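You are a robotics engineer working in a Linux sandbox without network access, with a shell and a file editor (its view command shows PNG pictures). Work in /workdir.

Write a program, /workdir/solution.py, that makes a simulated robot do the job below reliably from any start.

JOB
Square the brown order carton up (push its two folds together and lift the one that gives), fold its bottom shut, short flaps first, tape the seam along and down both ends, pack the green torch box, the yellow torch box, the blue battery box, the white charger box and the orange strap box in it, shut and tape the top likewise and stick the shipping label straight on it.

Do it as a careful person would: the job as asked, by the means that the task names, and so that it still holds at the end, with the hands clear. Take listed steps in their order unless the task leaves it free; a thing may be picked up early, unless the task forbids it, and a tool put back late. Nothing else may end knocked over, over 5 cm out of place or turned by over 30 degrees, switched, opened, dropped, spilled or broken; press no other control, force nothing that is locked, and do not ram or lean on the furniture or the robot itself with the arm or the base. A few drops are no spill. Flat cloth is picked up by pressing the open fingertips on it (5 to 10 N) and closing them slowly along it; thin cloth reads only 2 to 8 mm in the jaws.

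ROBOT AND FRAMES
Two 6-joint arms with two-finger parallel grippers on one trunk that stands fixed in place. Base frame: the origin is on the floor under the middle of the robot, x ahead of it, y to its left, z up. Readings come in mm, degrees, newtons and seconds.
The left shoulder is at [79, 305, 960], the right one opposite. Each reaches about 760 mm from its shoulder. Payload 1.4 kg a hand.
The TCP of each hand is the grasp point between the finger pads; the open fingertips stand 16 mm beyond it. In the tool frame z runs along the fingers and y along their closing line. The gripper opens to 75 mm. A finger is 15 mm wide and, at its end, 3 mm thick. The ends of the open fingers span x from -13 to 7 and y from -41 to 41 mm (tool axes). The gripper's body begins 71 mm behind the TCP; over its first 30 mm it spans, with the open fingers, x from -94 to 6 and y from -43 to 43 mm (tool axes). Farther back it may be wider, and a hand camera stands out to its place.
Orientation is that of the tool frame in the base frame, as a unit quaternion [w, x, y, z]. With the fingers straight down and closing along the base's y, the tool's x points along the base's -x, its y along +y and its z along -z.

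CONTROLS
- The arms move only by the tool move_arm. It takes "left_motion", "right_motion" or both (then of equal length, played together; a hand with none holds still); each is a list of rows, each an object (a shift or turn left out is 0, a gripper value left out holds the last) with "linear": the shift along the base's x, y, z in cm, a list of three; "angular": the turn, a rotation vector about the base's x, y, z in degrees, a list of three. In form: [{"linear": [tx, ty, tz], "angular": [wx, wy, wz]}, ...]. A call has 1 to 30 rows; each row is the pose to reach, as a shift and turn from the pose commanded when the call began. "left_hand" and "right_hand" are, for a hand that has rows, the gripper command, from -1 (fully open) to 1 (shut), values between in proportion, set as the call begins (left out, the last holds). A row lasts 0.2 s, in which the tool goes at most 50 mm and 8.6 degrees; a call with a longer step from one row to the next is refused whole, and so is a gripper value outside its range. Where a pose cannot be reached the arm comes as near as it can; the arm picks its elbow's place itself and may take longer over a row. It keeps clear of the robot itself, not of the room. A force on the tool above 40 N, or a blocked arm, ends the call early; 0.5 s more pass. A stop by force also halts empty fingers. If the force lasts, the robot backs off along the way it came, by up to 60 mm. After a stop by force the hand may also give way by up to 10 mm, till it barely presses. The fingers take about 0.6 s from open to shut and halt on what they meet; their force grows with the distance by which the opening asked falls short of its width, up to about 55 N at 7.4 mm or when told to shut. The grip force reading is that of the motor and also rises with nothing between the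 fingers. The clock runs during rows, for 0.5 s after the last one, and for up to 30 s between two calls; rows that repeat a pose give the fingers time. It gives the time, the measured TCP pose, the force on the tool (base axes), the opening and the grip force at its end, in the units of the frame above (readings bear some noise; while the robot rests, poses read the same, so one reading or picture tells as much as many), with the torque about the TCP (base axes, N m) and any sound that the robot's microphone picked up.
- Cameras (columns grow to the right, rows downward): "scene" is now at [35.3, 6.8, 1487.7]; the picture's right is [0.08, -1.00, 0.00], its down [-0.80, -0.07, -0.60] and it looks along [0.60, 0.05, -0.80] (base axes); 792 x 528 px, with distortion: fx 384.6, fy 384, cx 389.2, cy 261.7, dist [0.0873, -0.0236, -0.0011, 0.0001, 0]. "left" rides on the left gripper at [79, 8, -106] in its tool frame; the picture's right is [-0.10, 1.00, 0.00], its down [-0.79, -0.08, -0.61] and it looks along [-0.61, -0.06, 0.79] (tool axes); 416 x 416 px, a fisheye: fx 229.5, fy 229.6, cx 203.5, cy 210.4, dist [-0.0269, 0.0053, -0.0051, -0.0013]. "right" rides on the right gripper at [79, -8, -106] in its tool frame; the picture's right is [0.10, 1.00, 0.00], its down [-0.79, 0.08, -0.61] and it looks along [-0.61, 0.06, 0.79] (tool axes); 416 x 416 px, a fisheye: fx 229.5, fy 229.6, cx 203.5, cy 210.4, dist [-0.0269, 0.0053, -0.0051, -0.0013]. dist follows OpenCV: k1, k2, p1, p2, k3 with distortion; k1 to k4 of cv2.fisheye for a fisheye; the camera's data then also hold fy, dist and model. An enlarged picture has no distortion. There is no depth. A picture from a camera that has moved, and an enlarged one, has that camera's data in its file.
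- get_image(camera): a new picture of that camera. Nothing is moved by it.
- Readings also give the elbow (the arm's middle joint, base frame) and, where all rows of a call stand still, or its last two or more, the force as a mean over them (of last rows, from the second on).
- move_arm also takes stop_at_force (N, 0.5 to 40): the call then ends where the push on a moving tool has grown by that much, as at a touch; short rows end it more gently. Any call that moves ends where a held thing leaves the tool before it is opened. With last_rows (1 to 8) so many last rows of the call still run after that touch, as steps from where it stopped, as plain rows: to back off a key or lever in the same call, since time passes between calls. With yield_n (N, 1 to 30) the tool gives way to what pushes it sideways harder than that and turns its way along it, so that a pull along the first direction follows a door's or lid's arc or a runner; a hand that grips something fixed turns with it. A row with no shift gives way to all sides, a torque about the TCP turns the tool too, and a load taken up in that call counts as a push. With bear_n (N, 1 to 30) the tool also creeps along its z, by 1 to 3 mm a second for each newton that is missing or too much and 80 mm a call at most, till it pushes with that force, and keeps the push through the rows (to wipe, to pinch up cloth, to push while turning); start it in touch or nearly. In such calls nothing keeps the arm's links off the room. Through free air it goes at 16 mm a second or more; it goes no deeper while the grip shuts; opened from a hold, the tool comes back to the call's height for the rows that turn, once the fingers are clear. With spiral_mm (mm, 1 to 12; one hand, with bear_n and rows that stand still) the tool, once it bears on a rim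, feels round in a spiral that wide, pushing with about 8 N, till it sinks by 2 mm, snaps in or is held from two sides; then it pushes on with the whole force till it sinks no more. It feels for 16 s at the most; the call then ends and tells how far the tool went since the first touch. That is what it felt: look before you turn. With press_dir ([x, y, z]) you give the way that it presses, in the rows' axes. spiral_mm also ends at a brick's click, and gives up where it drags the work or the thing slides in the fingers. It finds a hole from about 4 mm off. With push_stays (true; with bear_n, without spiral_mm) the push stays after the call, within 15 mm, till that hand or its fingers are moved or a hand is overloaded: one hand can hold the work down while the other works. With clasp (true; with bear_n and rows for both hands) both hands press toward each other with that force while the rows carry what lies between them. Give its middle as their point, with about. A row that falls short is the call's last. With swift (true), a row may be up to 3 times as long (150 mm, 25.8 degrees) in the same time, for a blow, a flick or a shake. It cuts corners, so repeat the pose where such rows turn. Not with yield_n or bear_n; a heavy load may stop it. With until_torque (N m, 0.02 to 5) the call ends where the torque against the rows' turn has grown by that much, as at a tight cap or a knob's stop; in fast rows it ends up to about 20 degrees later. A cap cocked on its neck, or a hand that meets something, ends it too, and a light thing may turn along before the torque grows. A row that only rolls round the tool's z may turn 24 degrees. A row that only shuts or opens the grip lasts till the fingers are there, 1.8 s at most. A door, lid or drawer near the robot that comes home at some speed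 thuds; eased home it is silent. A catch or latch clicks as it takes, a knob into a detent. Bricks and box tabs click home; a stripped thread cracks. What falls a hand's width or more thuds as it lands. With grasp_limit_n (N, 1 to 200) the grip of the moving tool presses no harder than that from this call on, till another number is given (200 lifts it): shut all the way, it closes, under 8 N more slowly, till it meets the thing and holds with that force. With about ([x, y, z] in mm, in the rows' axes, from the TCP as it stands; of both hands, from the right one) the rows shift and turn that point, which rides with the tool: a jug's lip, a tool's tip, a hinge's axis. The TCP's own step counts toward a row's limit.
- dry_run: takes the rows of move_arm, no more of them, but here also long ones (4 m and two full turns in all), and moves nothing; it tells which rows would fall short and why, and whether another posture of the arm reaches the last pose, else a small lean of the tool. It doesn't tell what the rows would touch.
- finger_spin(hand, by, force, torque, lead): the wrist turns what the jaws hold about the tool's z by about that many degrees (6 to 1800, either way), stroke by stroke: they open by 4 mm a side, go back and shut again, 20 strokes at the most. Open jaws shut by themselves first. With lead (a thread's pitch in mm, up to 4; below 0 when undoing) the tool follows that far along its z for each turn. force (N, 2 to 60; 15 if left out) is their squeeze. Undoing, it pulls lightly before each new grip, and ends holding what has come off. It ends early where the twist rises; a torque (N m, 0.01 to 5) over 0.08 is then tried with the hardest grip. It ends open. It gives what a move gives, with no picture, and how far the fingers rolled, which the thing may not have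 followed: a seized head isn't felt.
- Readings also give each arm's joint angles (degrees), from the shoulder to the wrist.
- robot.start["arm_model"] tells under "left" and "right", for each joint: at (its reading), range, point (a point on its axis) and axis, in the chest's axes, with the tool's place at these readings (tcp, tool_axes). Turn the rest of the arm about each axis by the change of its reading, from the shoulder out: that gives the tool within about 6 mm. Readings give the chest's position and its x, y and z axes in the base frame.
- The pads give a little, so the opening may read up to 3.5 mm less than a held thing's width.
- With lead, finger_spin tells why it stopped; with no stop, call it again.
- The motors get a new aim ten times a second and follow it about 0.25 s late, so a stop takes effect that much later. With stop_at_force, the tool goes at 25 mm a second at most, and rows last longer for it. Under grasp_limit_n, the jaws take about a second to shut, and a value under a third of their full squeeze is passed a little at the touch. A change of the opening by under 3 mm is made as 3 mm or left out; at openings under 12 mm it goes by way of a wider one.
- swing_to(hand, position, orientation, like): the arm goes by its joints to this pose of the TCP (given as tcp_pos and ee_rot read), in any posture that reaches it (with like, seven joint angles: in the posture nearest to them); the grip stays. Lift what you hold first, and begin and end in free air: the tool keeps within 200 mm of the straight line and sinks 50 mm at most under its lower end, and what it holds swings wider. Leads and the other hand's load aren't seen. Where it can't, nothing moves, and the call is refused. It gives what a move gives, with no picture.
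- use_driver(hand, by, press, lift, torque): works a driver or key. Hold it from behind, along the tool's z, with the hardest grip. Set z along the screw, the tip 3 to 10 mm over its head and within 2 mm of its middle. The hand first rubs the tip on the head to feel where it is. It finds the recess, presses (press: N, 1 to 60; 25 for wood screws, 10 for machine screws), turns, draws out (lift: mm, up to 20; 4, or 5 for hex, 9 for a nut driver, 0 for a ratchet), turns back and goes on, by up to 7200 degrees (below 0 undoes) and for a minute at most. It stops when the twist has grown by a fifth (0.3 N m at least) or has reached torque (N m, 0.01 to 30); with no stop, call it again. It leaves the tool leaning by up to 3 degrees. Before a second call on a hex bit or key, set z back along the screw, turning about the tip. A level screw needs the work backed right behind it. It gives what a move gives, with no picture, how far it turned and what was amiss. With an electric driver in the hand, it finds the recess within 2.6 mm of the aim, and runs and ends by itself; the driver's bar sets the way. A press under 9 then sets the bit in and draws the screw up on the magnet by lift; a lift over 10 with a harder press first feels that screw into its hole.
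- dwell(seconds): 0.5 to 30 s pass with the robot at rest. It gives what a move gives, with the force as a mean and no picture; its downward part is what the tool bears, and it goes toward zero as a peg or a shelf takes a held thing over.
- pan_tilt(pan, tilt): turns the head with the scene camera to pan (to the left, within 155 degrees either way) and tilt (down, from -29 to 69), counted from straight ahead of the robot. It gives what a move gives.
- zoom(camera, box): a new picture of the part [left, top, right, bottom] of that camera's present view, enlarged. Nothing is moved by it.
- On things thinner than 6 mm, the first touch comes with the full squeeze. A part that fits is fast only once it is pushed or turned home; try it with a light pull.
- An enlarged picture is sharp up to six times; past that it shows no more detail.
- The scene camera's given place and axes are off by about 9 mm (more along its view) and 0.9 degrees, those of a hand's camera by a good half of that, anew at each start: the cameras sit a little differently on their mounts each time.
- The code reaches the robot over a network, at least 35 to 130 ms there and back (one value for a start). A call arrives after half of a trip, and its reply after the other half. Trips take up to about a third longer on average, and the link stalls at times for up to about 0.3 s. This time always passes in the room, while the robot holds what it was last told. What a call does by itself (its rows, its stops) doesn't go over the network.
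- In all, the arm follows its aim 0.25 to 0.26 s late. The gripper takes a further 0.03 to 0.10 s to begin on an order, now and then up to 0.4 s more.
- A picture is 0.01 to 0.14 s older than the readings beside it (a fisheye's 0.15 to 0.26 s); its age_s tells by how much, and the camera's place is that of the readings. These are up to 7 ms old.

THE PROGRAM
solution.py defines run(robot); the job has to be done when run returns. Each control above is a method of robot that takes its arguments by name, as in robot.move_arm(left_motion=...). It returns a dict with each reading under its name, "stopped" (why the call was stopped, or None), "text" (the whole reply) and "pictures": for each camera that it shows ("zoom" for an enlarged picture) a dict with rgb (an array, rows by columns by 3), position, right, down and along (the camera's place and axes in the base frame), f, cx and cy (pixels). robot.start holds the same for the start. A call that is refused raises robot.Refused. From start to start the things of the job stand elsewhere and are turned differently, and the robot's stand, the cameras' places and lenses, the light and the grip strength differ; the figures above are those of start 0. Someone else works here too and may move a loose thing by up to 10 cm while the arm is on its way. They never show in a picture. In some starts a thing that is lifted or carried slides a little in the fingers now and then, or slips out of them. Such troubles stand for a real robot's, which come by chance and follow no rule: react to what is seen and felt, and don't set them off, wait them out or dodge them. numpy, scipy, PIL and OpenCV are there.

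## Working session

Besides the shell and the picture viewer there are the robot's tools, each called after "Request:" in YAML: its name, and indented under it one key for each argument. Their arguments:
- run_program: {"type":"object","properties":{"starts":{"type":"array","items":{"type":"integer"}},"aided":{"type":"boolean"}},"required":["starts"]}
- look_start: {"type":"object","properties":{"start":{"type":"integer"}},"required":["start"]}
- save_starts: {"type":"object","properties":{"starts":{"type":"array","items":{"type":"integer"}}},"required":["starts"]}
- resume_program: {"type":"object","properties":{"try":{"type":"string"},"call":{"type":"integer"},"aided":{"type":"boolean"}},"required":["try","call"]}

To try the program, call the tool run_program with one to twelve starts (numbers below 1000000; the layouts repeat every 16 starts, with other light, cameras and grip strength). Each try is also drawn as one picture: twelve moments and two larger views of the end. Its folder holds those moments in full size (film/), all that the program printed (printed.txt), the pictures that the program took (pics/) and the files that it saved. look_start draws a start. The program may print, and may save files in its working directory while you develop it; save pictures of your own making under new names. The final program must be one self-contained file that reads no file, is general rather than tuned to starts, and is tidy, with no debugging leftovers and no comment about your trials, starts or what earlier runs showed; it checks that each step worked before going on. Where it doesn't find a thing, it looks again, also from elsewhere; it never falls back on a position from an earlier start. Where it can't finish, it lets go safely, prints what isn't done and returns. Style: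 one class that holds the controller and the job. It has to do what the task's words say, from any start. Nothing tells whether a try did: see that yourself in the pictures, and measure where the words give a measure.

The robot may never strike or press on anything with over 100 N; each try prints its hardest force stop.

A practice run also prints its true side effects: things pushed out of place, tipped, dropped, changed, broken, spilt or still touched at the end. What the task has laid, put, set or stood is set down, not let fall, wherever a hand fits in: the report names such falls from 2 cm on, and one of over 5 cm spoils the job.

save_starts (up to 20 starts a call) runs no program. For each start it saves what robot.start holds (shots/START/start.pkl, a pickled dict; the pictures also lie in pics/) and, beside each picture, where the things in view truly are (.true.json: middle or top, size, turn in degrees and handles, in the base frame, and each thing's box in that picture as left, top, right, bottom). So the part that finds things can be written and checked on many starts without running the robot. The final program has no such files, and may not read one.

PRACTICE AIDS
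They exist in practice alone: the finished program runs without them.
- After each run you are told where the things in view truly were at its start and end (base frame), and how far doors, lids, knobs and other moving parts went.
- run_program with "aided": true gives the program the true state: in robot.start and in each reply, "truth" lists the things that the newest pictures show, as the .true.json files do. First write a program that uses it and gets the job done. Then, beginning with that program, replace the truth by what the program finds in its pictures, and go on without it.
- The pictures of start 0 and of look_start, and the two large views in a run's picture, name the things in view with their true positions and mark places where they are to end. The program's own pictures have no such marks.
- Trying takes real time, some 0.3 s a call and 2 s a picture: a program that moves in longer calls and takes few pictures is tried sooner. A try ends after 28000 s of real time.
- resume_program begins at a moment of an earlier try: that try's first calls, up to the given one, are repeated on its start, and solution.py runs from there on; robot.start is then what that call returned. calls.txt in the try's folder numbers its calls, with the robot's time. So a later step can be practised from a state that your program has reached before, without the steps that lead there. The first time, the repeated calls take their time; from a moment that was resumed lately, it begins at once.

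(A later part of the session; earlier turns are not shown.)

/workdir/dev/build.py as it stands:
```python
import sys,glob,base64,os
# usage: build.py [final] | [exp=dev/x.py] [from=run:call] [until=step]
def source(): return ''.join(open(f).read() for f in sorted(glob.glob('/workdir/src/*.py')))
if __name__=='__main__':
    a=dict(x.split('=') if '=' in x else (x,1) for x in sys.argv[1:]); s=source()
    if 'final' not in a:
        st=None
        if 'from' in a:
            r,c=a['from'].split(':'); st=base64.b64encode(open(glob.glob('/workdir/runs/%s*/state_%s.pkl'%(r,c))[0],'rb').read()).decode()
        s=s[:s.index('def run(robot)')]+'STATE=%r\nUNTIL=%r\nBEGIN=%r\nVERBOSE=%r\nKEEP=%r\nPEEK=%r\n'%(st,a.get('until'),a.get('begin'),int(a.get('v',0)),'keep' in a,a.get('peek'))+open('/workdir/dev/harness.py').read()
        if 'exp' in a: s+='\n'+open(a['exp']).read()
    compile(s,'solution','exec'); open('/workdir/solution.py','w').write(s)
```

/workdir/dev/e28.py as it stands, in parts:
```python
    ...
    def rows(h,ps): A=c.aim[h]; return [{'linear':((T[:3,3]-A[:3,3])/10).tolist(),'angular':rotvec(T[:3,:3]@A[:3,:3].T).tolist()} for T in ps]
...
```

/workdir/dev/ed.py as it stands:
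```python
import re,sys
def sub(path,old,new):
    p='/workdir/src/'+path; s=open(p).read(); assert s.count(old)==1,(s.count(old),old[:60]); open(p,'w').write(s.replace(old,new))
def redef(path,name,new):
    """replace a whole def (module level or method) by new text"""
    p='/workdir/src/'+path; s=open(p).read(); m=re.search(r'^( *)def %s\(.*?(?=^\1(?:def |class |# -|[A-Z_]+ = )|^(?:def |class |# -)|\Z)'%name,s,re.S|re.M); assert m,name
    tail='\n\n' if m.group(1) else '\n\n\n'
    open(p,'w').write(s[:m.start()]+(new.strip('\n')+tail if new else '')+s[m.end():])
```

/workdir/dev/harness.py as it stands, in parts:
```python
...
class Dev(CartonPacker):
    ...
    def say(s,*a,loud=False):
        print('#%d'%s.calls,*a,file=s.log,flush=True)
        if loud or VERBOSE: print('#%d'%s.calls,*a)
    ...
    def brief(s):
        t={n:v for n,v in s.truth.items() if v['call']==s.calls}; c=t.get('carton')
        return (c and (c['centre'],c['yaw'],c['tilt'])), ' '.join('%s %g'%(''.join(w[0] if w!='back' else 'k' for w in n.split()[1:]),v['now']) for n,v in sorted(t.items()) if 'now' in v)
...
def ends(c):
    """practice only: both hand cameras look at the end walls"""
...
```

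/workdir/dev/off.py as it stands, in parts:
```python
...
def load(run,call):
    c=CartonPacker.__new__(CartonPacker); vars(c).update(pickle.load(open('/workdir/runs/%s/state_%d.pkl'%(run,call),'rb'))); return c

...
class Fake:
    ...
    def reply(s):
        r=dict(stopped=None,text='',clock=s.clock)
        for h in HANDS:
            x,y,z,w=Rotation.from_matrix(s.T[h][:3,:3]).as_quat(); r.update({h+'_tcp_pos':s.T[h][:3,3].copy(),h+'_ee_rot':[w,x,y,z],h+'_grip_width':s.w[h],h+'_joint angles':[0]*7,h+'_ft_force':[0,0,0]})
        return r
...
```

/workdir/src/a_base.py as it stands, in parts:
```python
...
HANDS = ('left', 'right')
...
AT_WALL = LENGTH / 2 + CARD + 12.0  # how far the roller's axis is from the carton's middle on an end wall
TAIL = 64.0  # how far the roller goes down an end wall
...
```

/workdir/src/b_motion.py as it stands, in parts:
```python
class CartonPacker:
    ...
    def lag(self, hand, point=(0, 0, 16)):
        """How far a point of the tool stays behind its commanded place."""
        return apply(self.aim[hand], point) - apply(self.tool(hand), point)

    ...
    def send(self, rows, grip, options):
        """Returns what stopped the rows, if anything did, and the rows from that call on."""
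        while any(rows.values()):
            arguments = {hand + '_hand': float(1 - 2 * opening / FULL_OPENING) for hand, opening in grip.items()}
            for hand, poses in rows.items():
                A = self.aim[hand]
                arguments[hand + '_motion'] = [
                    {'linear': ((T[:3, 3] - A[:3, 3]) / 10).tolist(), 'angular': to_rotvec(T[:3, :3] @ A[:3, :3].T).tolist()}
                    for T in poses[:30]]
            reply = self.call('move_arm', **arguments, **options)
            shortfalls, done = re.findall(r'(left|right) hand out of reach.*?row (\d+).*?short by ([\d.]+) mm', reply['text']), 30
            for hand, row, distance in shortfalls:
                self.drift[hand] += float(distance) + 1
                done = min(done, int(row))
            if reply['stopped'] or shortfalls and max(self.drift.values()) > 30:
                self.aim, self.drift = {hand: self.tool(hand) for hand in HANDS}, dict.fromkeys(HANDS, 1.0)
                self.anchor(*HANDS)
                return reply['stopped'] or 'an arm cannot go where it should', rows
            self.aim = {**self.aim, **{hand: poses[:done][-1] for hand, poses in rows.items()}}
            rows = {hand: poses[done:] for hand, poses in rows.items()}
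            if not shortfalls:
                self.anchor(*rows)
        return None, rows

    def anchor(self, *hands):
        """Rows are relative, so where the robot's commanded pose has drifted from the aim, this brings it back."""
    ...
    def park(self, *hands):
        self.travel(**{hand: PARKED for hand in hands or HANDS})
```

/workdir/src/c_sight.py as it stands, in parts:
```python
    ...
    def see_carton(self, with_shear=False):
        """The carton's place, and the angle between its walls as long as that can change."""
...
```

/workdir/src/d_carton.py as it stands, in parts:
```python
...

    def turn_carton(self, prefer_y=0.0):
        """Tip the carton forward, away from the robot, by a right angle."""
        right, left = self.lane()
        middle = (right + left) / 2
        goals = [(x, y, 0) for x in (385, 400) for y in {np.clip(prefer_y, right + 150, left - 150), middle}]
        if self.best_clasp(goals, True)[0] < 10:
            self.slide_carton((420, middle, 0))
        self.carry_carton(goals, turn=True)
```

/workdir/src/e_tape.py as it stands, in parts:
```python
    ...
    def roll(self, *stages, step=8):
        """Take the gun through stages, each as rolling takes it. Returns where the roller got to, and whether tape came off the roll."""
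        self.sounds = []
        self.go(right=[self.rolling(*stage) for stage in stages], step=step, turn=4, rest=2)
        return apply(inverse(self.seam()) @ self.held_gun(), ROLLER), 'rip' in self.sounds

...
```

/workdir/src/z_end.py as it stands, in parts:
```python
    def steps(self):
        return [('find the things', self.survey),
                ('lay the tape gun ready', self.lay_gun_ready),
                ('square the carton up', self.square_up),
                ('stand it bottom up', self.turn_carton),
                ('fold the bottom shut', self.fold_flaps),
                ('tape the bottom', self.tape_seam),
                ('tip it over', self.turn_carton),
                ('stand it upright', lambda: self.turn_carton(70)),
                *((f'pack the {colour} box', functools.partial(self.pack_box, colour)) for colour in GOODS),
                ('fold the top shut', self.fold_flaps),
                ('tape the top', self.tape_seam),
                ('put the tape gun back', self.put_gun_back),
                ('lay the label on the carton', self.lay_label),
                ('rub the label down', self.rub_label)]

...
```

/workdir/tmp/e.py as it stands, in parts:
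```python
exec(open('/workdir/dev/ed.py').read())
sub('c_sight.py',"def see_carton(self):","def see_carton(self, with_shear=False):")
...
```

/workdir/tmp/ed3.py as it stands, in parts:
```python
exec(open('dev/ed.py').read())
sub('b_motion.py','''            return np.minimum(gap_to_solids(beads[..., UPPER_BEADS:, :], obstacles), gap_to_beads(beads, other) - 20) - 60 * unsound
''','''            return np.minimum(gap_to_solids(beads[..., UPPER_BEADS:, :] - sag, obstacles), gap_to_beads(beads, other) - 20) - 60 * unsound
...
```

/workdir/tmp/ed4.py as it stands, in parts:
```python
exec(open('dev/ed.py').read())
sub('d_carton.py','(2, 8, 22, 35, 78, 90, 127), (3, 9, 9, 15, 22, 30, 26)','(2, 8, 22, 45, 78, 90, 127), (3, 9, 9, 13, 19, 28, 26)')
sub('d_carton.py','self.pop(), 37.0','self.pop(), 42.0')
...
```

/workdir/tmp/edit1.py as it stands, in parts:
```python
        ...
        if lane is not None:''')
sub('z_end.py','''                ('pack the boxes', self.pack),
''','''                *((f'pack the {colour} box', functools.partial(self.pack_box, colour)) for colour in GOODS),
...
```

Request:
resume_program:
  try: "155_start61"
  call: 201
  aided: true

```text
start 61: the program ran to its end; ended at 411 s after 8 calls; force stops 0; side effects: none; picture: runs/156_start61/film.png
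truly, at the start (base frame, mm): green torch box middle [682.0, 429.0, 776.0], turned -109.0 degrees; brown order carton inside top [452.0, 130.0, 833.0], turned -95.0 degrees; yellow torch box middle [597.0, 459.0, 776.0], turned -109.0 degrees; blue battery box middle [539.0, 534.0, 759.0], turned -109.0 degrees; white charger box middle [505.0, 436.0, 765.0], turned -109.0 degrees; orange strap box middle [456.0, 508.0, 760.0], turned -109.0 degrees; shipping label middle [628.0, -420.0, 823.0], turned -91.0 degrees; brown order carton back bottom flap middle [386.0, -45.0, 752.0], turned to 0.0 degrees (shut 90.0, open 0.0); brown order carton right bottom flap middle [387.0, -80.0, 745.0], turned to -0.0 degrees (shut 90.0, open 0.0); brown order carton front bottom flap middle [401.0, 134.0, 742.0], turned to 0.0 degrees (shut 90.0, open 0.0); brown order carton left bottom flap middle [407.0, 169.0, 749.0], turned to 0.0 degrees (shut 90.0, open 0.0); brown order carton back wall middle [480.0, -52.0, 752.0], turned to 178.0 degrees (shut 90.0, open 0.0); brown order carton left wall middle [497.0, 162.0, 749.0], turned to 2.0 degrees (shut 90.0, open 0.0); brown order carton back top flap middle [573.0, -60.0, 752.0], turned to 0.0 degrees (shut 90.0, open 0.0); brown order carton front top flap middle [588.0, 119.0, 742.0], turned to 0.0 degrees (shut 90.0, open 0.0); brown order carton left top flap middle [587.0, 155.0, 749.0], turned to 0.0 degrees (shut 90.0, open 0.0)
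truly, at the end (base frame, mm): brown order carton middle [386.0, 211.0, 879.0], turned -99.0 degrees; green torch box middle [682.0, 430.0, 776.0], turned -109.0 degrees; brown order carton inside top [476.0, 196.0, 921.0], turned -99.0 degrees; shipping label middle [628.0, -420.0, 823.0], turned -91.0 degrees; red tape gun middle [487.0, -415.0, 777.0], turned -102.0 degrees
truly, parts that move: brown order carton back bottom flap turns from 90 (shut) to 0 (open) degrees: 0 at the start, 0 to 90.3 on the way, 47.3 at the end; brown order carton right bottom flap turns from 90 (shut) to 0 (open) degrees: -0 at the start, -0 to 90 on the way, 87.9 at the end; brown order carton front bottom flap turns from 90 (shut) to 0 (open) degrees: 0 at the start, 0 to 90.3 on the way, 53.1 at the end; brown order carton left bottom flap turns from 90 (shut) to 0 (open) degrees: 0 at the start, 0 to 90 on the way, 87.6 at the end; brown order carton back wall turns from 90 (shut) to 0 (open) degrees: 178 at the start, 88 to 178 on the way, 89.8 at the end; brown order carton left wall turns from 90 (shut) to 0 (open) degrees: 2 at the start, 2 to 92 on the way, 90.3 at the end; brown order carton back top flap turns from 90 (shut) to 0 (open) degrees: 0 at the start, 0 to 5.5 on the way, 1.5 at the end; brown order carton front top flap turns from 90 (shut) to 0 (open) degrees: 0 at the start, 0 to 1.7 on the way, 0.8 at the end
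#207 END step 6 t=408 cpu=1
```

View /workdir/runs/156_start61/film.png

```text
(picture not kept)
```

```bash
cd /workdir && diff <(head -201 runs/155_start61/calls.txt) <(head -201 runs/156_start61/calls.txt) | head -12; diff <(head -150 runs/155_start61/calls.txt) <(head -150 runs/147_start61/calls.txt) | head -6; sed -n 148,156p runs/155_start61/calls.txt; cat runs/156_start61/printed.txt | head
```

```text
161,201c161,201
< 161 283.1 s move_arm
< 162 284.1 s move_arm
< 163 285.5 s move_arm
< 164 286.9 s move_arm
< 165 288.3 s move_arm
< 166 290.9 s move_arm
< 167 292.7 s move_arm
< 168 292.8 s zoom
< 169 293.0 s zoom
< 170 297.9 s move_arm
< 171 302.7 s move_arm
148 253.1 s move_arm
149 255.7 s move_arm
150 255.8 s zoom
151 260.9 s move_arm
152 262.1 s move_arm
153 262.2 s zoom
154 267.2 s move_arm
155 267.3 s zoom
156 268.9 s move_arm
#207 END step 6 t=408 cpu=1
```

```bash
cd /workdir && sed -n 160,163p runs/156_start61/calls.txt; cat > tmp/ed1.py <<'E'
exec(open('/workdir/dev/ed.py').read())
sub('b_motion.py','''            if reply['stopped'] or shortfalls and max(self.drift.values()) > 30:
''','''            if self.load['right'] is not None and 'the arm was blocked;' in (reply['stopped'] or ''):
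                self.drift = dict.fromkeys(HANDS, 1.0)  # nothing is in the way: the sag under the gun passed for that
            elif reply['stopped'] or shortfalls and max(self.drift.values()) > 30:
''')
sub('b_motion.py','''                self.anchor(*rows)
''','''                self.anchor(*HANDS if reply['stopped'] else rows)
''')
E
python3 tmp/ed1.py
cat > dev/e96.py <<'E'
def main(c):
    W=-AT_WALL; att=(-10,0,5)
    call=c.call
    def spy(control,**k):
        r=call(control,**k)
        if control=='swing_to': c.say('swing',k['hand'],r['stopped'],r['clock'],[l for l in r['text'].split('\n') if not l.startswith(('clock','left_','right_','chest','head','stops so far','left joints','right joints'))],loud=True)
        return r
    c.call=spy
    for f in (6.5,4,1):
        c.roll((W,-TAIL,att,(f,0))); c.see_carton(); c.say(f,c.lag('right'),c.lag('left'),c.brief(),loud=True)
E
python3 dev/build.py exp=dev/e96.py from=148_start61:185
```

```text
160 275.7 s move_arm
161 283.0 s move_arm
162 284.0 s move_arm
163 285.4 s move_arm
```

Request:
resume_program:
  try: "148_start61"
  call: 185
  aided: true

```text
start 61: the program ran to its end; ended at 310 s after 12 calls; force stops 0; side effects: od gun is still touched; od carton back bottom is still touched; od carton front bottom is still touched; picture: runs/157_start61/film.png
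truly, at the start (base frame, mm): green torch box middle [682.0, 429.0, 776.0], turned -109.0 degrees; brown order carton inside top [452.0, 130.0, 833.0], turned -95.0 degrees; yellow torch box middle [597.0, 459.0, 776.0], turned -109.0 degrees; blue battery box middle [539.0, 534.0, 759.0], turned -109.0 degrees; white charger box middle [505.0, 436.0, 765.0], turned -109.0 degrees; orange strap box middle [456.0, 508.0, 760.0], turned -109.0 degrees; shipping label middle [628.0, -420.0, 823.0], turned -91.0 degrees; brown order carton back bottom flap middle [386.0, -45.0, 752.0], turned to 0.0 degrees (shut 90.0, open 0.0); brown order carton right bottom flap middle [387.0, -80.0, 745.0], turned to -0.0 degrees (shut 90.0, open 0.0); brown order carton front bottom flap middle [401.0, 134.0, 742.0], turned to 0.0 degrees (shut 90.0, open 0.0); brown order carton left bottom flap middle [407.0, 169.0, 749.0], turned to 0.0 degrees (shut 90.0, open 0.0); brown order carton back wall middle [480.0, -52.0, 752.0], turned to 178.0 degrees (shut 90.0, open 0.0); brown order carton left wall middle [497.0, 162.0, 749.0], turned to 2.0 degrees (shut 90.0, open 0.0); brown order carton back top flap middle [573.0, -60.0, 752.0], turned to 0.0 degrees (shut 90.0, open 0.0); brown order carton front top flap middle [588.0, 119.0, 742.0], turned to 0.0 degrees (shut 90.0, open 0.0); brown order carton left top flap middle [587.0, 155.0, 749.0], turned to 0.0 degrees (shut 90.0, open 0.0)
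truly, at the end (base frame, mm): brown order carton middle [359.0, 20.0, 879.0], turned -95.0 degrees; green torch box middle [682.0, 429.0, 776.0], turned -109.0 degrees; brown order carton inside top [450.0, 12.0, 921.0], turned -95.0 degrees; yellow torch box middle [597.0, 459.0, 776.0], turned -109.0 degrees; white charger box middle [505.0, 436.0, 765.0], turned -109.0 degrees; shipping label middle [628.0, -420.0, 823.0], turned -91.0 degrees; brown order carton left bottom flap middle [459.0, 96.0, 923.0], turned to 90.0 degrees (shut 90.0, open 0.0); brown order carton front bottom flap middle [404.0, 16.0, 927.0], turned to 90.2 degrees (shut 90.0, open 0.0); brown order carton back bottom flap middle [497.0, 14.0, 927.0], turned to 89.7 degrees (shut 90.0, open 0.0); red tape gun middle [465.0, -196.0, 978.0], turned 115.0 degrees; brown order carton left wall middle [462.0, 141.0, 879.0], turned to 92.0 degrees (shut 90.0, open 0.0); brown order carton back wall middle [542.0, 10.0, 879.0], turned to 88.0 degrees (shut 90.0, open 0.0); brown order carton right bottom flap middle [441.0, -66.0, 923.0], turned to 90.0 degrees (shut 90.0, open 0.0); brown order carton left top flap middle [462.0, 141.0, 789.0], turned to -0.0 degrees (shut 90.0, open 0.0); brown order carton right wall middle [439.0, -111.0, 879.0], turned to 92.0 degrees (shut 90.0, open 0.0); brown order carton front top flap middle [361.0, 20.0, 785.0], turned to 2.6 degrees (shut 90.0, open 0.0)
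truly, parts that move: brown order carton back bottom flap turns from 90 (shut) to 0 (open) degrees: 0 at the start, 0 to 90.2 on the way, 89.7 at the end; brown order carton right bottom flap turns from 90 (shut) to 0 (open) degrees: -0 at the start, -0 to 90 on the way, 90 at the end; brown order carton front bottom flap turns from 90 (shut) to 0 (open) degrees: 0 at the start, 0 to 90.3 on the way, 90.2 at the end; brown order carton left bottom flap turns from 90 (shut) to 0 (open) degrees: 0 at the start, 0 to 90 on the way, 90 at the end; brown order carton back wall turns from 90 (shut) to 0 (open) degrees: 178 at the start, 88 to 178 on the way, 88 at the end; brown order carton left wall turns from 90 (shut) to 0 (open) degrees: 2 at the start, 2 to 92 on the way, 92 at the end; brown order carton back top flap turns from 90 (shut) to 0 (open) degrees: 0 at the start, 0 to 0 on the way, 0 at the end; brown order carton front top flap turns from 90 (shut) to 0 (open) degrees: 0 at the start, 0 to 2.6 on the way, 2.6 at the end
#186 ! spy:2245<roll:1571 ['stopped in row 6 (right hand): the arm was blocked; the commanded pose is now the measured one']
#187 swing left None 300.1 []
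#188 swing right None 301.0 []
#189 6.5 [-4.6 19.2 68.8] [-13.8  25.  -50.7] (([359.0, 20.0, 879.0], -95.0, 90), 'kbf 89.9 kw 88 fbf 90.3 lbf 90 ltf -0 lw 92 rbf 90 rw 92')
#190 ! spy:2245<roll:1571 ['stopped in row 5 (right hand): the arm was blocked; the commanded pose is now the measured one']
#191 swing left None 304.1 []
#192 swing right None 304.9 []
#193 4 [-2.4 10.6 54.9] [-13.8  26.2 -50.9] (([359.0, 20.0, 879.0], -95.0, 90), 'kbf 89.6 kw 88 fbf 90.2 lbf 89.9 ltf -0 lw 92 rbf 89.9 rw 92')
#195 1 [-0.4  0.5 37. ] [-14.1  25.7 -51. ] (([359.0, 20.0, 879.0], -95.0, 90), 'kbf 89.6 kw 88 fbf 90.2 lbf 89.9 ltf -0 lw 92 rbf 89.9 rw 92')
#195 END step 5 t=307 cpu=1
```

```bash
cd /workdir && cat > tmp/ed1.py <<'E'
exec(open('/workdir/dev/ed.py').read())
sub('b_motion.py','''            if self.load['right'] is not None and 'the arm was blocked;' in (reply['stopped'] or ''):
                self.drift = dict.fromkeys(HANDS, 1.0)  # nothing is in the way: the sag under the gun passed for that
''','''            untouched = f"row {len(rows.get('right', ())[:30])} (right hand): the arm was blocked;"
            if self.load['right'] is not None and untouched in (reply['stopped'] or ''):
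                self.drift = dict.fromkeys(HANDS, 1.0)  # all rows ran and no contact is told of: that is the sag under the gun
''')
E
python3 tmp/ed1.py; sed -n 75,247p src/c_sight.py
```

```text
            for pan in (0, 30, -30):
                if pan:
                    self.call('pan_tilt', pan=pan, tilt=50)
                view = self.overview()
                if pan:
                    self.call('pan_tilt', pan=0, tilt=53)
                    self.overview()
                yield from self.search(view, scoring(view), model, height, yaws, joined)[:3]

        for trial in guesses():
            near = self.close_up(vec(*trial[:2], height), radius)
            scores = scoring(near)
            if trial is guess and in_sight(near, model(*guess)) < 0.25 and covered(near, scores[:1], model(*guess)) > -20:
                return guess, near
            turns = (0, 180, 30, 210, -30, 150) if len(scores) > 1 else (0,)
            place = max((fitted(near, scores, model, trial + (0, 0, turn), (8, 8, 4)) for turn in turns),
                        key=lambda place: covered(near, scores, model(*place)))
            if agreement(near, scores, model(*place)) > good:
                return place, near
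        raise RuntimeError(f'the {name} is not to be seen')

    def known_place(self, name):
        return vec(*self.poses[name][:2, 3], heading(self.poses[name])) if name in self.poses else None

    def body(self, place=None, shear=None):
        """Frame at the middle of the carton's walls, with z toward its upper (or near) end."""
        place = self.place if place is None else place
        if self.lying:
            rise = CARD + WIDTH / 2 * np.sin(np.radians(self.shear if shear is None else shear))
            return level(*place, TABLE + rise) @ pose(R=rot(Y, -90))
        return level(*place, TABLE + DEPTH / 2 + (FLAP if self.lower == OPEN else CARD / 2))

    def carton_at(self, place=None, shear=None, upper=None):
        return carton_solids(self.body(place, shear), self.shear if shear is None else shear,
                             self.upper if upper is None else upper, self.lower)

    def set_carton(self, place=None, **state):
        self.place = self.place if place is None else np.array(place, float)
        vars(self).update(state)
        self.solids['carton'] = self.carton_at()

    def see_carton(self, with_shear=False):
        """The carton's place, and the angle between its walls as long as that can change."""
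        def model(x, y, yaw, shear=self.shear):
            return [corners(self.carton_at((x, y, yaw), shear))]

        def scoring(view):
            flaps = [solid(self.rim(), (15, 0, 55), (WIDTH + 50, LENGTH + 50, 110))] if self.upper == HALF_SHUT else []
            contents = [solid(self.rim(), (0, 0, -35), (WIDTH, LENGTH - 40, 0))] if self.packed else []
            if self.packed and self.upper == SHUT:
                contents = [solid(self.label_place(), (0, 0, 0), (LABEL_SIZE[0] + 50, LABEL_SIZE[1] + 40, 0))]
            score = likeness(view, 'brown') * (outline(view, corners(flaps)) == 0)
            score = np.where(outline(view, corners(self.solids['card'])) > 0, score.clip(-1, 0), score)
            return [np.where(outline(view, corners(contents)) > 0, score.clip(0), score)]

        (x, y, yaw), view = self.locate('carton', scoring, model, self.body((0, 0, 0))[2, 3], 260, range(-45, 46, 15), self.place,
                                        good=0.3 if self.upper in (BENT, HALF_SHUT) else 0.55)
        place = vec(x, y, wrap(yaw, 180))
        if with_shear or self.shear > 45 and self.lower == OPEN and self.upper in (OPEN, SPLAYED, BENT):
            *place, self.shear = fitted(view, scoring(view), model, vec(*place, self.shear), (5, 5, 2, 4))
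        self.set_carton(place)
        return view

    def see_tube(self):
        """The lying carton's place and the angle between its walls."""
        view = self.close_up(vec(*self.place[:2], TABLE + 70), 290)
        scores = [likeness(view, 'brown')]

        def model(x, y, yaw, shear):
            return [corners(self.carton_at((x, y, yaw), np.clip(shear, 2, 135)))]

        x, y, _ = next(iter(patches(view, scores[0], TABLE + 70, 5)), (*self.place[:2], 0))
        found = [fitted(view, scores, model, vec(x, y, self.place[2], shear), (12, 12, 5, 12)) for shear in (5, 50, 90)]
        best = max(found, key=lambda parameters: agreement(view, scores, model(*parameters)))
        self.set_carton(best[:3], shear=float(np.clip(best[3], 2, 135)))
        if agreement(view, scores, model(*best)) < 0.6:
            self.see_carton()

    def see_gun(self):
        place, _ = self.locate('tape gun', coloured('red'), lambda *place: [gun_red_parts(level(*place, GUN_HEIGHT))], GUN_HEIGHT + 20,
                            190, range(0, 360, 15), self.known_place('gun'), joined=25)
        self.set_gun(level(*place, GUN_HEIGHT))

    def set_gun(self, G):
        self.poses['gun'], self.solids['gun'] = G, gun_solids(G)

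    def see_label(self):
        def model(*place):
            return [label_parts(level(*place, LABEL_HEIGHT), FLAT)]

        (x, y, yaw), _ = self.locate('label', coloured('white'), model, LABEL_HEIGHT, 110, range(-45, 46, 15), self.known_place('label'))
        label = self.poses['label'] = level(x, y, wrap(yaw, 180), LABEL_HEIGHT)
        self.solids['feeder'] = [solid(label, (26, 0, -38), (114, 116, 76)), solid(label, (0, 0, 0), (*LABEL_SIZE, 2))]

    def resting(self, colour, x, y, yaw):
        """The pose of a box at a place on its board, or beside it."""
        outside = max((max(np.abs(apply(inverse(T), (x, y, 0))[:2]) - half[:2]) for T, half in self.solids.get('order board', [])), default=-99)
        return level(x, y, yaw, np.interp(outside, (-10, 20), (BOARD_TOP, TABLE)) + GOODS[colour][2] / 2)

    def box_model(self, colour):
        return lambda *place: box_layers(self.resting(colour, *place), np.array(GOODS[colour]), self.head['position'])

    def box_scoring(self, colour):
        """Scores a view for a box, leaving out what the boxes in front of it hide."""
        def distance(name):
            return np.linalg.norm((self.poses[name][:3, 3] - self.head['position'])[:2]) if name in self.poses else np.inf

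        in_front = corners(self.solids[name][0] for name in GOODS if name in self.solids and distance(name) < distance(colour) - 30)
        return lambda view: box_scores(dict(view, unhidden=view['unhidden'] * (outline(view, in_front) == 0)), colour)

    def see_box(self, colour):
        length, _, height = GOODS[colour]
        others = [self.poses[name][:3, 3] for name in GOODS if name in self.solids]
        place, view = self.locate(colour + ' box', self.box_scoring(colour), self.box_model(colour), BOARD_TOP + height / 2, length / 2 + 50,
                                  range(0, 360, 20), self.known_place(colour), good=0.45, around=np.mean(others, 0) if others else None)
        self.set_box(colour, self.resting(colour, *place))
        return view

    def box_has_moved(self, colour, before):
        """Whether a box, of which the hand may now hide a part, fits its known place worse than in an earlier view."""
        layers = self.box_model(colour)(*self.known_place(colour))
        now = self.close_up(self.poses[colour][:3, 3], GOODS[colour][0] / 2 + 50)
        fits = [agreement(view, [score * now['unhidden'] for score in self.box_scoring(colour)(view)], layers) for view in (before, now)]
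        return fits[1] < fits[0] - 0.25

    def set_box(self, colour, B):
        self.poses[colour], self.solids[colour] = B, [solid(B, (0, 0, 0), GOODS[colour])]

    def see_card(self):
        def model(*place):
            return [corners([sign_solid(level(*place))])]

        view = self.overview()
        white = [cv2.morphologyEx(likeness(view, 'white'), cv2.MORPH_CLOSE, np.ones((25, 25))) * view['unhidden']]
        trial = max((vec(x, y, 0) for x in range(500, 900, 40) for y in range(-200, 350, 50)), key=lambda place: covered(view, white, model(*place)))
        self.poses['card'] = level(*fitted(view, white, model, trial, (20, 20, 4)))
        self.solids['card'] = [sign_solid(self.poses['card'])]

    def see_scale(self):
        """Correct the head camera's place along its view by the known size of the flat carton."""
        def model(x, y, yaw, nearer):
            return [[part - nearer * view['along'] * (0, 0, 1) for part in corners(self.carton_at((x, y, yaw)))]]

        view = self.see_carton()
        nearer = fitted(view, [likeness(view, 'brown')], model, vec(*self.place, -OUTLINE_GAIN), (3, 3, 1, 8))[3]
        self.mount[2] += np.clip(nearer + OUTLINE_GAIN, -20, 20)
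        self.overview()
        self.see_carton()

    def see_boards(self):
        """The two boards, each of which lies under some of the things."""
        goods = np.mean([self.poses[colour][:2, 3] for colour in GOODS], 0)
        tools = (self.poses['label'][:2, 3] + 2 * self.poses['gun'][:2, 3]) / 3
        for name, size, middle, yaw in (('order board', (210, 320, 8), goods, heading(self.poses['green'])),
                                        ('tools board', (340, 270, 8), tools, heading(self.poses['label']))):
            def model(*place, size=size):
                return [corners([solid(level(*place), (0, 0, 4), size)])]

            near = self.close_up(vec(*middle, TABLE), 260)
            self.poses[name] = level(*fitted(near, [likeness(near, 'slate')], model, vec(*middle, yaw), (25, 25, 4)))
            self.solids[name] = [solid(self.poses[name], (0, 0, 4), size)]

    def survey(self):
        self.travel(PARKED, PARKED, grip={'left': 0, 'right': 0})
        self.calibrate()
        self.see_card()
        self.see_scale()
        self.see_gun()
        self.see_label()
        for colour in 2 * list(GOODS):  # the second time it is known which box hides which
            self.see_box(colour)
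        self.see_boards()
```

```bash
cd /workdir && cat src/f_pack.py src/g_label.py
```

```text
    # ------------------------------------------------------------ packing

    def plan_grip(self, colour, B, offset, obstacles):
        """The most upright way to take a box at B: the tool's pose, its lean along the box and its opening. None if there is none."""
        size = GOODS[colour]
        opening = min(FULL_OPENING, size[1] + 26)
        tilts = np.linspace(-1, 1, 9) * (20 if colour in TORCHES else 12)
        options = sorted(itertools.product((0, 180), (0, -7, 7, -14, 14), tilts), key=lambda option: abs(option[1]) + abs(option[2]))
        grips = np.array([B @ pose(R=rot(Z, flip)) @ box_grip(size, offset, lean, tilt) for flip, lean, tilt in options])
        rooms = [self.room('left', poses, obstacles, opening) + 6 for poses in (grips, grips @ pose(-55 * Z))]
        margins = [solve('left', poses)[1] for poses in (shifted(grips, -15 * Z), shifted(grips, 25 * Z) @ pose(-45 * Z))]
        for wanted in (4, 1):
            for T, (_, lean, _), room in zip(grips, options, np.min(rooms + margins, 0)):
                if room > wanted:
                    return T, lean, opening
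        return None

    def shift_to_reach(self, colour, offset):
        B = self.poses[colour]
        inward = unit((LEFT_SHOULDER - B[:3, 3]) * (1, 1, 0))
        distances = (distance for distance in range(0, 150, 10) if self.plan_grip(colour, shifted(B, distance * inward), offset, []))
        return (next(distances, 150) + (15 if colour in TORCHES else 35)) * inward

    def make_way(self, colour, shift):
        """Draw nearer the boxes that a box's shift would leave no room for a finger beside."""
        B, distance = self.poses[colour], np.linalg.norm(shift)
        shares = np.linspace(0, 1, int(distance / 4) + 2)
        swept = placed(shifted(B, shares[:, None] * shift), box_beads(GOODS[colour]))
        for other in TORCHES if colour in TORCHES else SMALL_GOODS:
            if other in self.solids and (self.poses[other] - B)[:3, 3] @ shift > 25 * distance:
                tight = gap_to_solids(swept, self.solids[other], floor=0) < 22
                if tight[:-2].any():
                    self.draw_nearer(other, (1.1 - shares[tight.argmax()]) * shift)

    def draw_nearer(self, colour, shift):
        """Hook the shut fingers behind a box and slide it toward the robot. A box out of their reach is drawn a little by its top."""
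        self.make_way(colour, shift)
        self.see_box(colour)
        B, size, outward = self.poses[colour], np.array(GOODS[colour]), -unit(shift)
        edge = np.min(size[:2] / 2 / (np.abs(outward @ B[:3, :2]) + 1e-6))
        obstacles, options = self.obstacles(colour, 'order board'), []
        for beyond, slant, side in itertools.product((9, 5, 0, -5), range(20, 72, 4), (1, -1)):
            tip = B[:3, 3] + (edge + beyond) * outward + (size[2] / 2 - max(0, beyond) / 2) * Z
            T = at_tip(tip, frame(outward * np.tan(np.radians(slant)) - Z, side * np.cross(Z, outward)))
            room = self.room('left', np.array([T, shifted(T, 30 * Z), shifted(T, shift / 3)]), obstacles, 0).min()
            options.append((min(room, 6) + beyond - 0.1 * slant - 99 * (room < -3), beyond, T, tip))
        merit, beyond, T, tip = max(options, key=lambda option: option[0])
        if merit < -50:
            raise RuntimeError(f'the {colour} box is out of reach')
        press = -2.2 * Z
        if beyond < 5:
            shift, press = -outward * min(np.linalg.norm(shift), size[1] * 0.6), -3.5 * Z
        self.travel(left=shifted(T, 30 * Z), grip={'left': 0})
        self.go(left=[T, loaded('left', T, (press, tip))], step=10, rest=2)
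        self.go(left=[loaded('left', shifted(T, share * shift), (press - 2 * outward, tip + share * shift)) for share in (0, 1)], step=8)
        self.go(left=[shifted(T, shift + 5 * outward + height * Z) for height in (0, 50)], step=20)
        self.set_box(colour, shifted(B, shift))
        self.park('left')
        self.see_box(colour)

    def close_on(self, colour, T):
        """Bring the open jaws down round a box and shut them. The height of a small box's grip is felt from what it lies on."""
        size, up = GOODS[colour], -T[:3, 2]
        if colour in TORCHES:
            if self.descend('left', T, 45 * up) > 16:
                return False
        else:
            rise = size[2] - 11 - self.opening['left'] / 2 * abs(T[2, 1])
            higher = self.descend('left', shifted(T, -rise * up), (rise + 35) * up, beyond=12)
            self.go(left=shifted(T, (higher + 2) * up), step=8, rest=2)
        self.grip('left', 0, rest=8, grasp_limit_n=BOX_SQUEEZE)
        return self.width('left') > min(size) - 6

    def take_box(self, colour, offset):
        """Returns the tool's lean along the box."""
        size, misses = GOODS[colour], 0
        for _ in range(10):
            view = self.see_box(colour)
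            B = self.poses[colour]
            plan = self.plan_grip(colour, B, offset, self.obstacles(colour, 'order board', *(SMALL_GOODS if colour in TORCHES else ())))
            if plan is None:
                self.draw_nearer(colour, self.shift_to_reach(colour, offset))
                continue
            T, lean, opening = plan
            T = shifted(T, (0, 9, -9)[misses % 3] * B[:3, 1])
            self.travel(left=T @ pose(-55 * Z), grip={'left': opening})
            if self.box_has_moved(colour, view):
                self.park('left')
                continue
            if self.close_on(colour, T):
                self.load['left'] = placed(inverse(box_grip(size, offset, lean)), box_beads(size))
                self.box_taken_at = self.tool('left')
                del self.solids[colour]
                self.go(left=[shifted(T, 15 * Z), shifted(T, 25 * Z) @ pose(-45 * Z)], step=15)
                return lean
            misses += 1
            self.grip('left', opening)
            self.go(left=T @ pose(-55 * Z))
            self.park('left')
        raise RuntimeError(f'the {colour} box could not be taken')

    def put_box_back(self):
        T = self.box_taken_at
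        self.travel(left=shifted(T, 25 * Z) @ pose(-45 * Z), step=28)
        self.go(left=[shifted(T, 15 * Z), T], step=10, rest=3)
        self.load['left'] = None
        self.grip('left', min(self.width('left') + 16, FULL_OPENING))
        self.go(left=T @ pose(-55 * Z))

    def floor(self):
        """Frame in the middle of the upright carton's floor, with x along the carton and y toward the robot."""
        return level(*self.place, TABLE + 2 * CARD + 0.5) @ pose(R=rot(Z, 90))

    def entry(self, T):
        """The way down between the flaps, in the middle of the carton, toward the tool's pose T."""
        floor = self.floor()
        middle = shifted(T, -0.7 * floor[:3, 1] * (floor[:3, 1] @ (T - floor)[:3, 3]) - T[2, 3] * Z)
        return [within_reach('left', shifted(middle, height * Z), -floor[:3, 0]) for height in (1000, 960, 920, 885)]

    def roomiest(self, poses):
        """Of the left tool's poses in the carton, the one that keeps the hand and wrist farthest from the flaps."""
        beads = self.beads('left', solve('left', np.array(poses))[0], 45)[:, UPPER_BEADS:]
        high = np.flatnonzero(beads[0, :, 2] > TABLE + DEPTH)
        return poses[gap_to_solids(beads[:, high], self.carton_at()).argmax()]

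    def set_in(self, T, beyond, gap):
        """Set the left hand's box down in the carton with the tool at about T, and open the jaws by gap."""
        way, across = self.entry(T), self.floor()[:3, 1]
        self.travel(left=way[0], step=30)
        self.go(left=way[1:], step=20, rest=0)
        for shift in (0, 8, -8, 16, -16):
            if self.descend('left', shifted(T, shift * across), 72 * Z, beyond) < 12 + beyond:
                self.go(left=shifted(self.aim['left'], -0.6 * min(self.lag('left')[2] + 3, 0) * Z), step=8)
                self.load['left'] = None
                self.grip('left', self.width('left') + gap)
                if self.width('left') < self.opening['left'] - 1.2:
                    self.grip('left', self.width('left') - 2)
                return
        raise RuntimeError('something is in the way in the carton')

    def push_to_wall(self, side):
        """Feel the top of the torch box just set in, and push it to its wall. Returns the frame of the lane beside it."""
        def fingers(y, z):
            return floor @ at_tip(vec(5, side * y, z), rot(X, -7 * (side < 0)) @ frame(-Z, X))

        floor, (_, width, height) = self.floor(), GOODS['green']
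        outward = side * floor[:3, 1]
        self.go(left=shifted(self.aim['left'], 55 * Z), step=15, rest=0)
        self.grip('left', 0, rest=2)
        higher = self.descend('left', fingers(35, height), 28 * Z, beyond=12)
        if abs(higher) > 18:
            raise RuntimeError('the torch box does not lie flat in the carton')
        floor = shifted(floor, higher * Z)
        self.go(left=fingers(35, height + 20), step=15, rest=0)
        for y in (-8, 0, -16, 8):
            if self.descend('left', fingers(y, height - 22), 42 * Z) < 13:
                self.go(left=shifted(self.aim['left'], (40 - y) * outward), step=6, rest=2)
                face = outward @ (apply(self.tool('left'), (0, 0, 12)) - floor[:3, 3]) + 4
                self.go(left=shifted(self.aim['left'], -20 * outward), step=10, rest=0)
                return shifted(floor, outward * (face - (WIDTH - CARD) / 2 + width))
        raise RuntimeError('the torch boxes lie askew')

    def pack_box(self, colour):
        """The torch boxes go along the walls, blue and white in the lane between them, and orange on top of blue."""
        if colour in self.packed:
            return
        size, lane = GOODS[colour], None
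        side = 1 if colour in ('yellow', 'white') else -1
        self.park()
        lean = self.take_box(colour, 0 if colour in TORCHES else 18 * side)
        self.see_carton()
        if colour in TORCHES:
            hold = box_grip(size, 0, lean, -7 * (side < 0))
            self.set_in(self.roomiest([self.floor() @ pose((x, 35 * side, size[2] / 2)) @ hold for x in range(-25, 26, 5)]), 12, 12)
            self.packed.append(colour)
            lane = self.push_to_wall(side)
        else:
            # The fingers thicken upward, so they stop short of the floor in order not to wedge in the lane.
            height = {'blue': 36, 'white': 41, 'orange': 53}[colour]
            tcp = self.floor() @ self.middle_lane @ pose((23 * side, 0, height))
            self.set_in(self.roomiest([tcp @ pose(R=rot(Y, lean) @ frame(-Z, X)) for lean in range(-12, 13, 2)]), 0, 5)
            self.packed.append(colour)
        self.go(left=shifted(self.aim['left'], 55 * Z), step=15, rest=2)
        if self.lag('left')[2] > 14:
            self.grip('left', max(0, self.width('left') - 6))
        self.go(left=self.entry(self.aim['left'])[::-1], step=25)
        self.park('left')
        self.grip('left', 40, rest=1, grasp_limit_n=200)
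        self.see_carton()
        if lane is not None:
            self.middle_lane = inverse(self.floor()) @ lane

    # ------------------------------------------------------------ the label

    def pinching(self, L, pitch, height=0.0):
        """The right hand's pose that has the near end of a label at L between its fingertips."""
        return L @ at_tip(vec(PINCH_DEPTH - LABEL_SIZE[0] / 2, 0, height), rot(Y, pitch) @ rot(X, 90) @ frame(X, -Z))

    def label_at(self, L, profile):
        """The pose near L at which a label with the given profile is seen, and how well it fits there."""
        def model(*place):
            return [label_parts(level(*place, L[2, 3]), profile)]

        view = self.close_up(L[:3, 3], 100)
        scores = [likeness(view, 'white')]
        place = fitted(view, scores, model, vec(*L[:2, 3], heading(L)), (5, 5, 3))
        return level(*place, L[2, 3]), agreement(view, scores, model(*place))

    def take_label(self):
        for _ in range(4):
            self.see_label()
            L = self.poses['label']
            T, back = self.pinching(L, 28, 4), -L[:3, 0]
            self.travel(right=shifted(T, 50 * back), grip={'right': 28})
            self.see_label()
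            if rows_between(L, self.poses['label'], 6, 4) > 1:
                continue
            self.go(right=shifted(T, 18 * back), step=10, rest=2)
            self.go(right=shifted(T, self.lag('right').clip(-8, 8)), step=8, rest=2)
            self.grip('right', 0, rest=6)
            self.go(right=[shifted(T, 12 * back + 8 * Z), shifted(T, 35 * back + 30 * Z), shifted(T, 50 * back + 100 * Z)], step=7, rest=3)
            if self.label_at(shifted(L, 50 * back + 40 * Z), HANGING)[1] > 0.4:
                self.load['right'] = strung(((0, 0, 30), (0, -12, 85), 38))
                return
            self.park('right')
        raise RuntimeError('the label could not be taken')

    def label_place(self):
        """Where the label belongs: lengthwise on the near flap, as the instruction card shows it."""
        return self.rim() @ pose((-45, 0, CARD / 2), rot(Z, 90))

    def pressing_top(self, x, y, height, force=0.0):
        """The left hand with its shut fingers on the shut carton."""
        tip = apply(self.rim(), (x, y, CARD / 2 + height))
        return loaded('left', over_end('left', tip, 40, 0), (-force * Z, tip))

    def lay_label(self):
        """Let the label down on the carton, free end first, line it up by sight and press that end on before the fingers leave it."""
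        self.see_carton(with_shear=True)
        if self.load['right'] is None:
            self.take_label()
        self.travel(right=self.pinching(self.label_place(), 22, 85), step=25)
        self.load['right'] = np.zeros((0, 4))  # still held, but no longer masked in pictures
        self.see_carton()
        L = self.label_place()
        for pitch, height, profile, shift, turn in ((22, 22, LANDING, 6, 3), (27, 4, LANDED, 3, 0.6)):
            for _ in range(4):
                self.go(right=self.pinching(L, pitch, height), step=6, rest=3)
                self.see_carton()
                seen, fit = self.label_at(self.label_place(), profile)
                if fit < 0.6:
                    raise RuntimeError('the label is not where the fingers should hold it')
                if rows_between(seen, self.label_place(), shift, turn) < 1:
                    break
                L = self.label_place() @ inverse(seen) @ L
        self.travel(left=self.pressing_top(-45, 30, 35), grip={'left': 0})
        self.go(left=[self.pressing_top(-45, 30, 0, force) for force in (0, 9)], step=7, rest=3)
        self.load['right'] = None
        self.grip('right', 12)
        self.go(right=[shifted(self.pinching(L, 27, height), -back * L[:3, 0]) for back, height in ((30, 5), (60, 45))], step=6)
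        self.go(left=[self.pressing_top(-45, 30, height) for height in (0, 35)], step=10)

    def rub_label(self):
        """Press the label on in its middle, then rub all over it, line by line."""
        def finger(x, y, force, height=0.0, drag=0.0):
            tip = apply(L, (x, y, height))
            return loaded('right', at_tip(tip, self.rim()[:3, :3] @ rot(X, 10) @ DOWN), (drag * L[:3, 0] - force * Z, tip))

        pin = functools.partial(self.pressing_top, 0, 108)
        self.park('right')
        self.reach_for(lambda: {'left': pin(30)}, self.see_carton, grip={'left': 0})
        self.go(left=[pin(0), pin(0, 9)], step=10)
        self.see_carton()
        L, fit = self.label_at(self.label_place(), FLAT)
        if fit < 0.6:
            raise RuntimeError('the label does not lie on the carton')
        self.travel(right=finger(0, 0, 0, 30), grip={'right': 0})
        for x in (0, 40, -40):
            self.go(right=[finger(x, 0, 0, 12), finger(x, 0, 0), finger(x, 0, 10)], step=8, rest=3)
            self.go(right=[finger(x, 0, 0), finger(x, 0, 0, 12)], step=15, rest=0)
        for y in (0, -15, 15, -29, 29):
            self.go(right=[finger(0, y, 0, 12), finger(0, y, 0), finger(0, y, 6)], step=10, rest=0)
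            for side in (1, -1):
                self.go(right=finger(side * 58, y, 6, drag=side * 3.5), step=12)
            self.go(right=[finger(-58, y, 0), finger(-58, y, 0, 12)], step=15, rest=0)
        self.go([pin(0), pin(40)], finger(-55, 0, 0, 50), step=15)
        self.park()
        self.see_carton(with_shear=True)
        L, fit = self.label_at(self.label_place(), FLAT)
        if fit < 0.6 or rows_between(L, self.label_place(), 12, 3) > 1:
            raise RuntimeError('the label is not straight')
```

```bash
cd /workdir && cat > tmp/ed1.py <<'E'
exec(open('/workdir/dev/ed.py').read())
sub('d_carton.py','''    def turn_carton(self, prefer_y=0.0):
        """Tip the carton forward, away from the robot, by a right angle."""
''','''    def turn_carton(self, lying, prefer_y=0.0):
        """Tip the carton forward, away from the robot, by a right angle, so that it lies or stands."""
        if self.lying == lying:
            self.see_carton()
            return
''')
sub('z_end.py',"('stand it bottom up', self.turn_carton)","('stand it bottom up', lambda: self.turn_carton(lying=False))")
sub('z_end.py',"('tip it over', self.turn_carton)","('tip it over', lambda: self.turn_carton(lying=True))")
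sub('z_end.py',"self.turn_carton(70)","self.turn_carton(lying=False, prefer_y=70)")
E
python3 tmp/ed1.py
cat > dev/e98.py <<'E'
_t=Dev.tape_seam
def _tape(s):
    _t(s)
    try: ends(s)
    except RuntimeError as e: s.say('ends failed',e); s.park()
Dev.tape_seam=_tape
E
python3 dev/build.py exp=dev/e98.py
```

```text
(no output)
```

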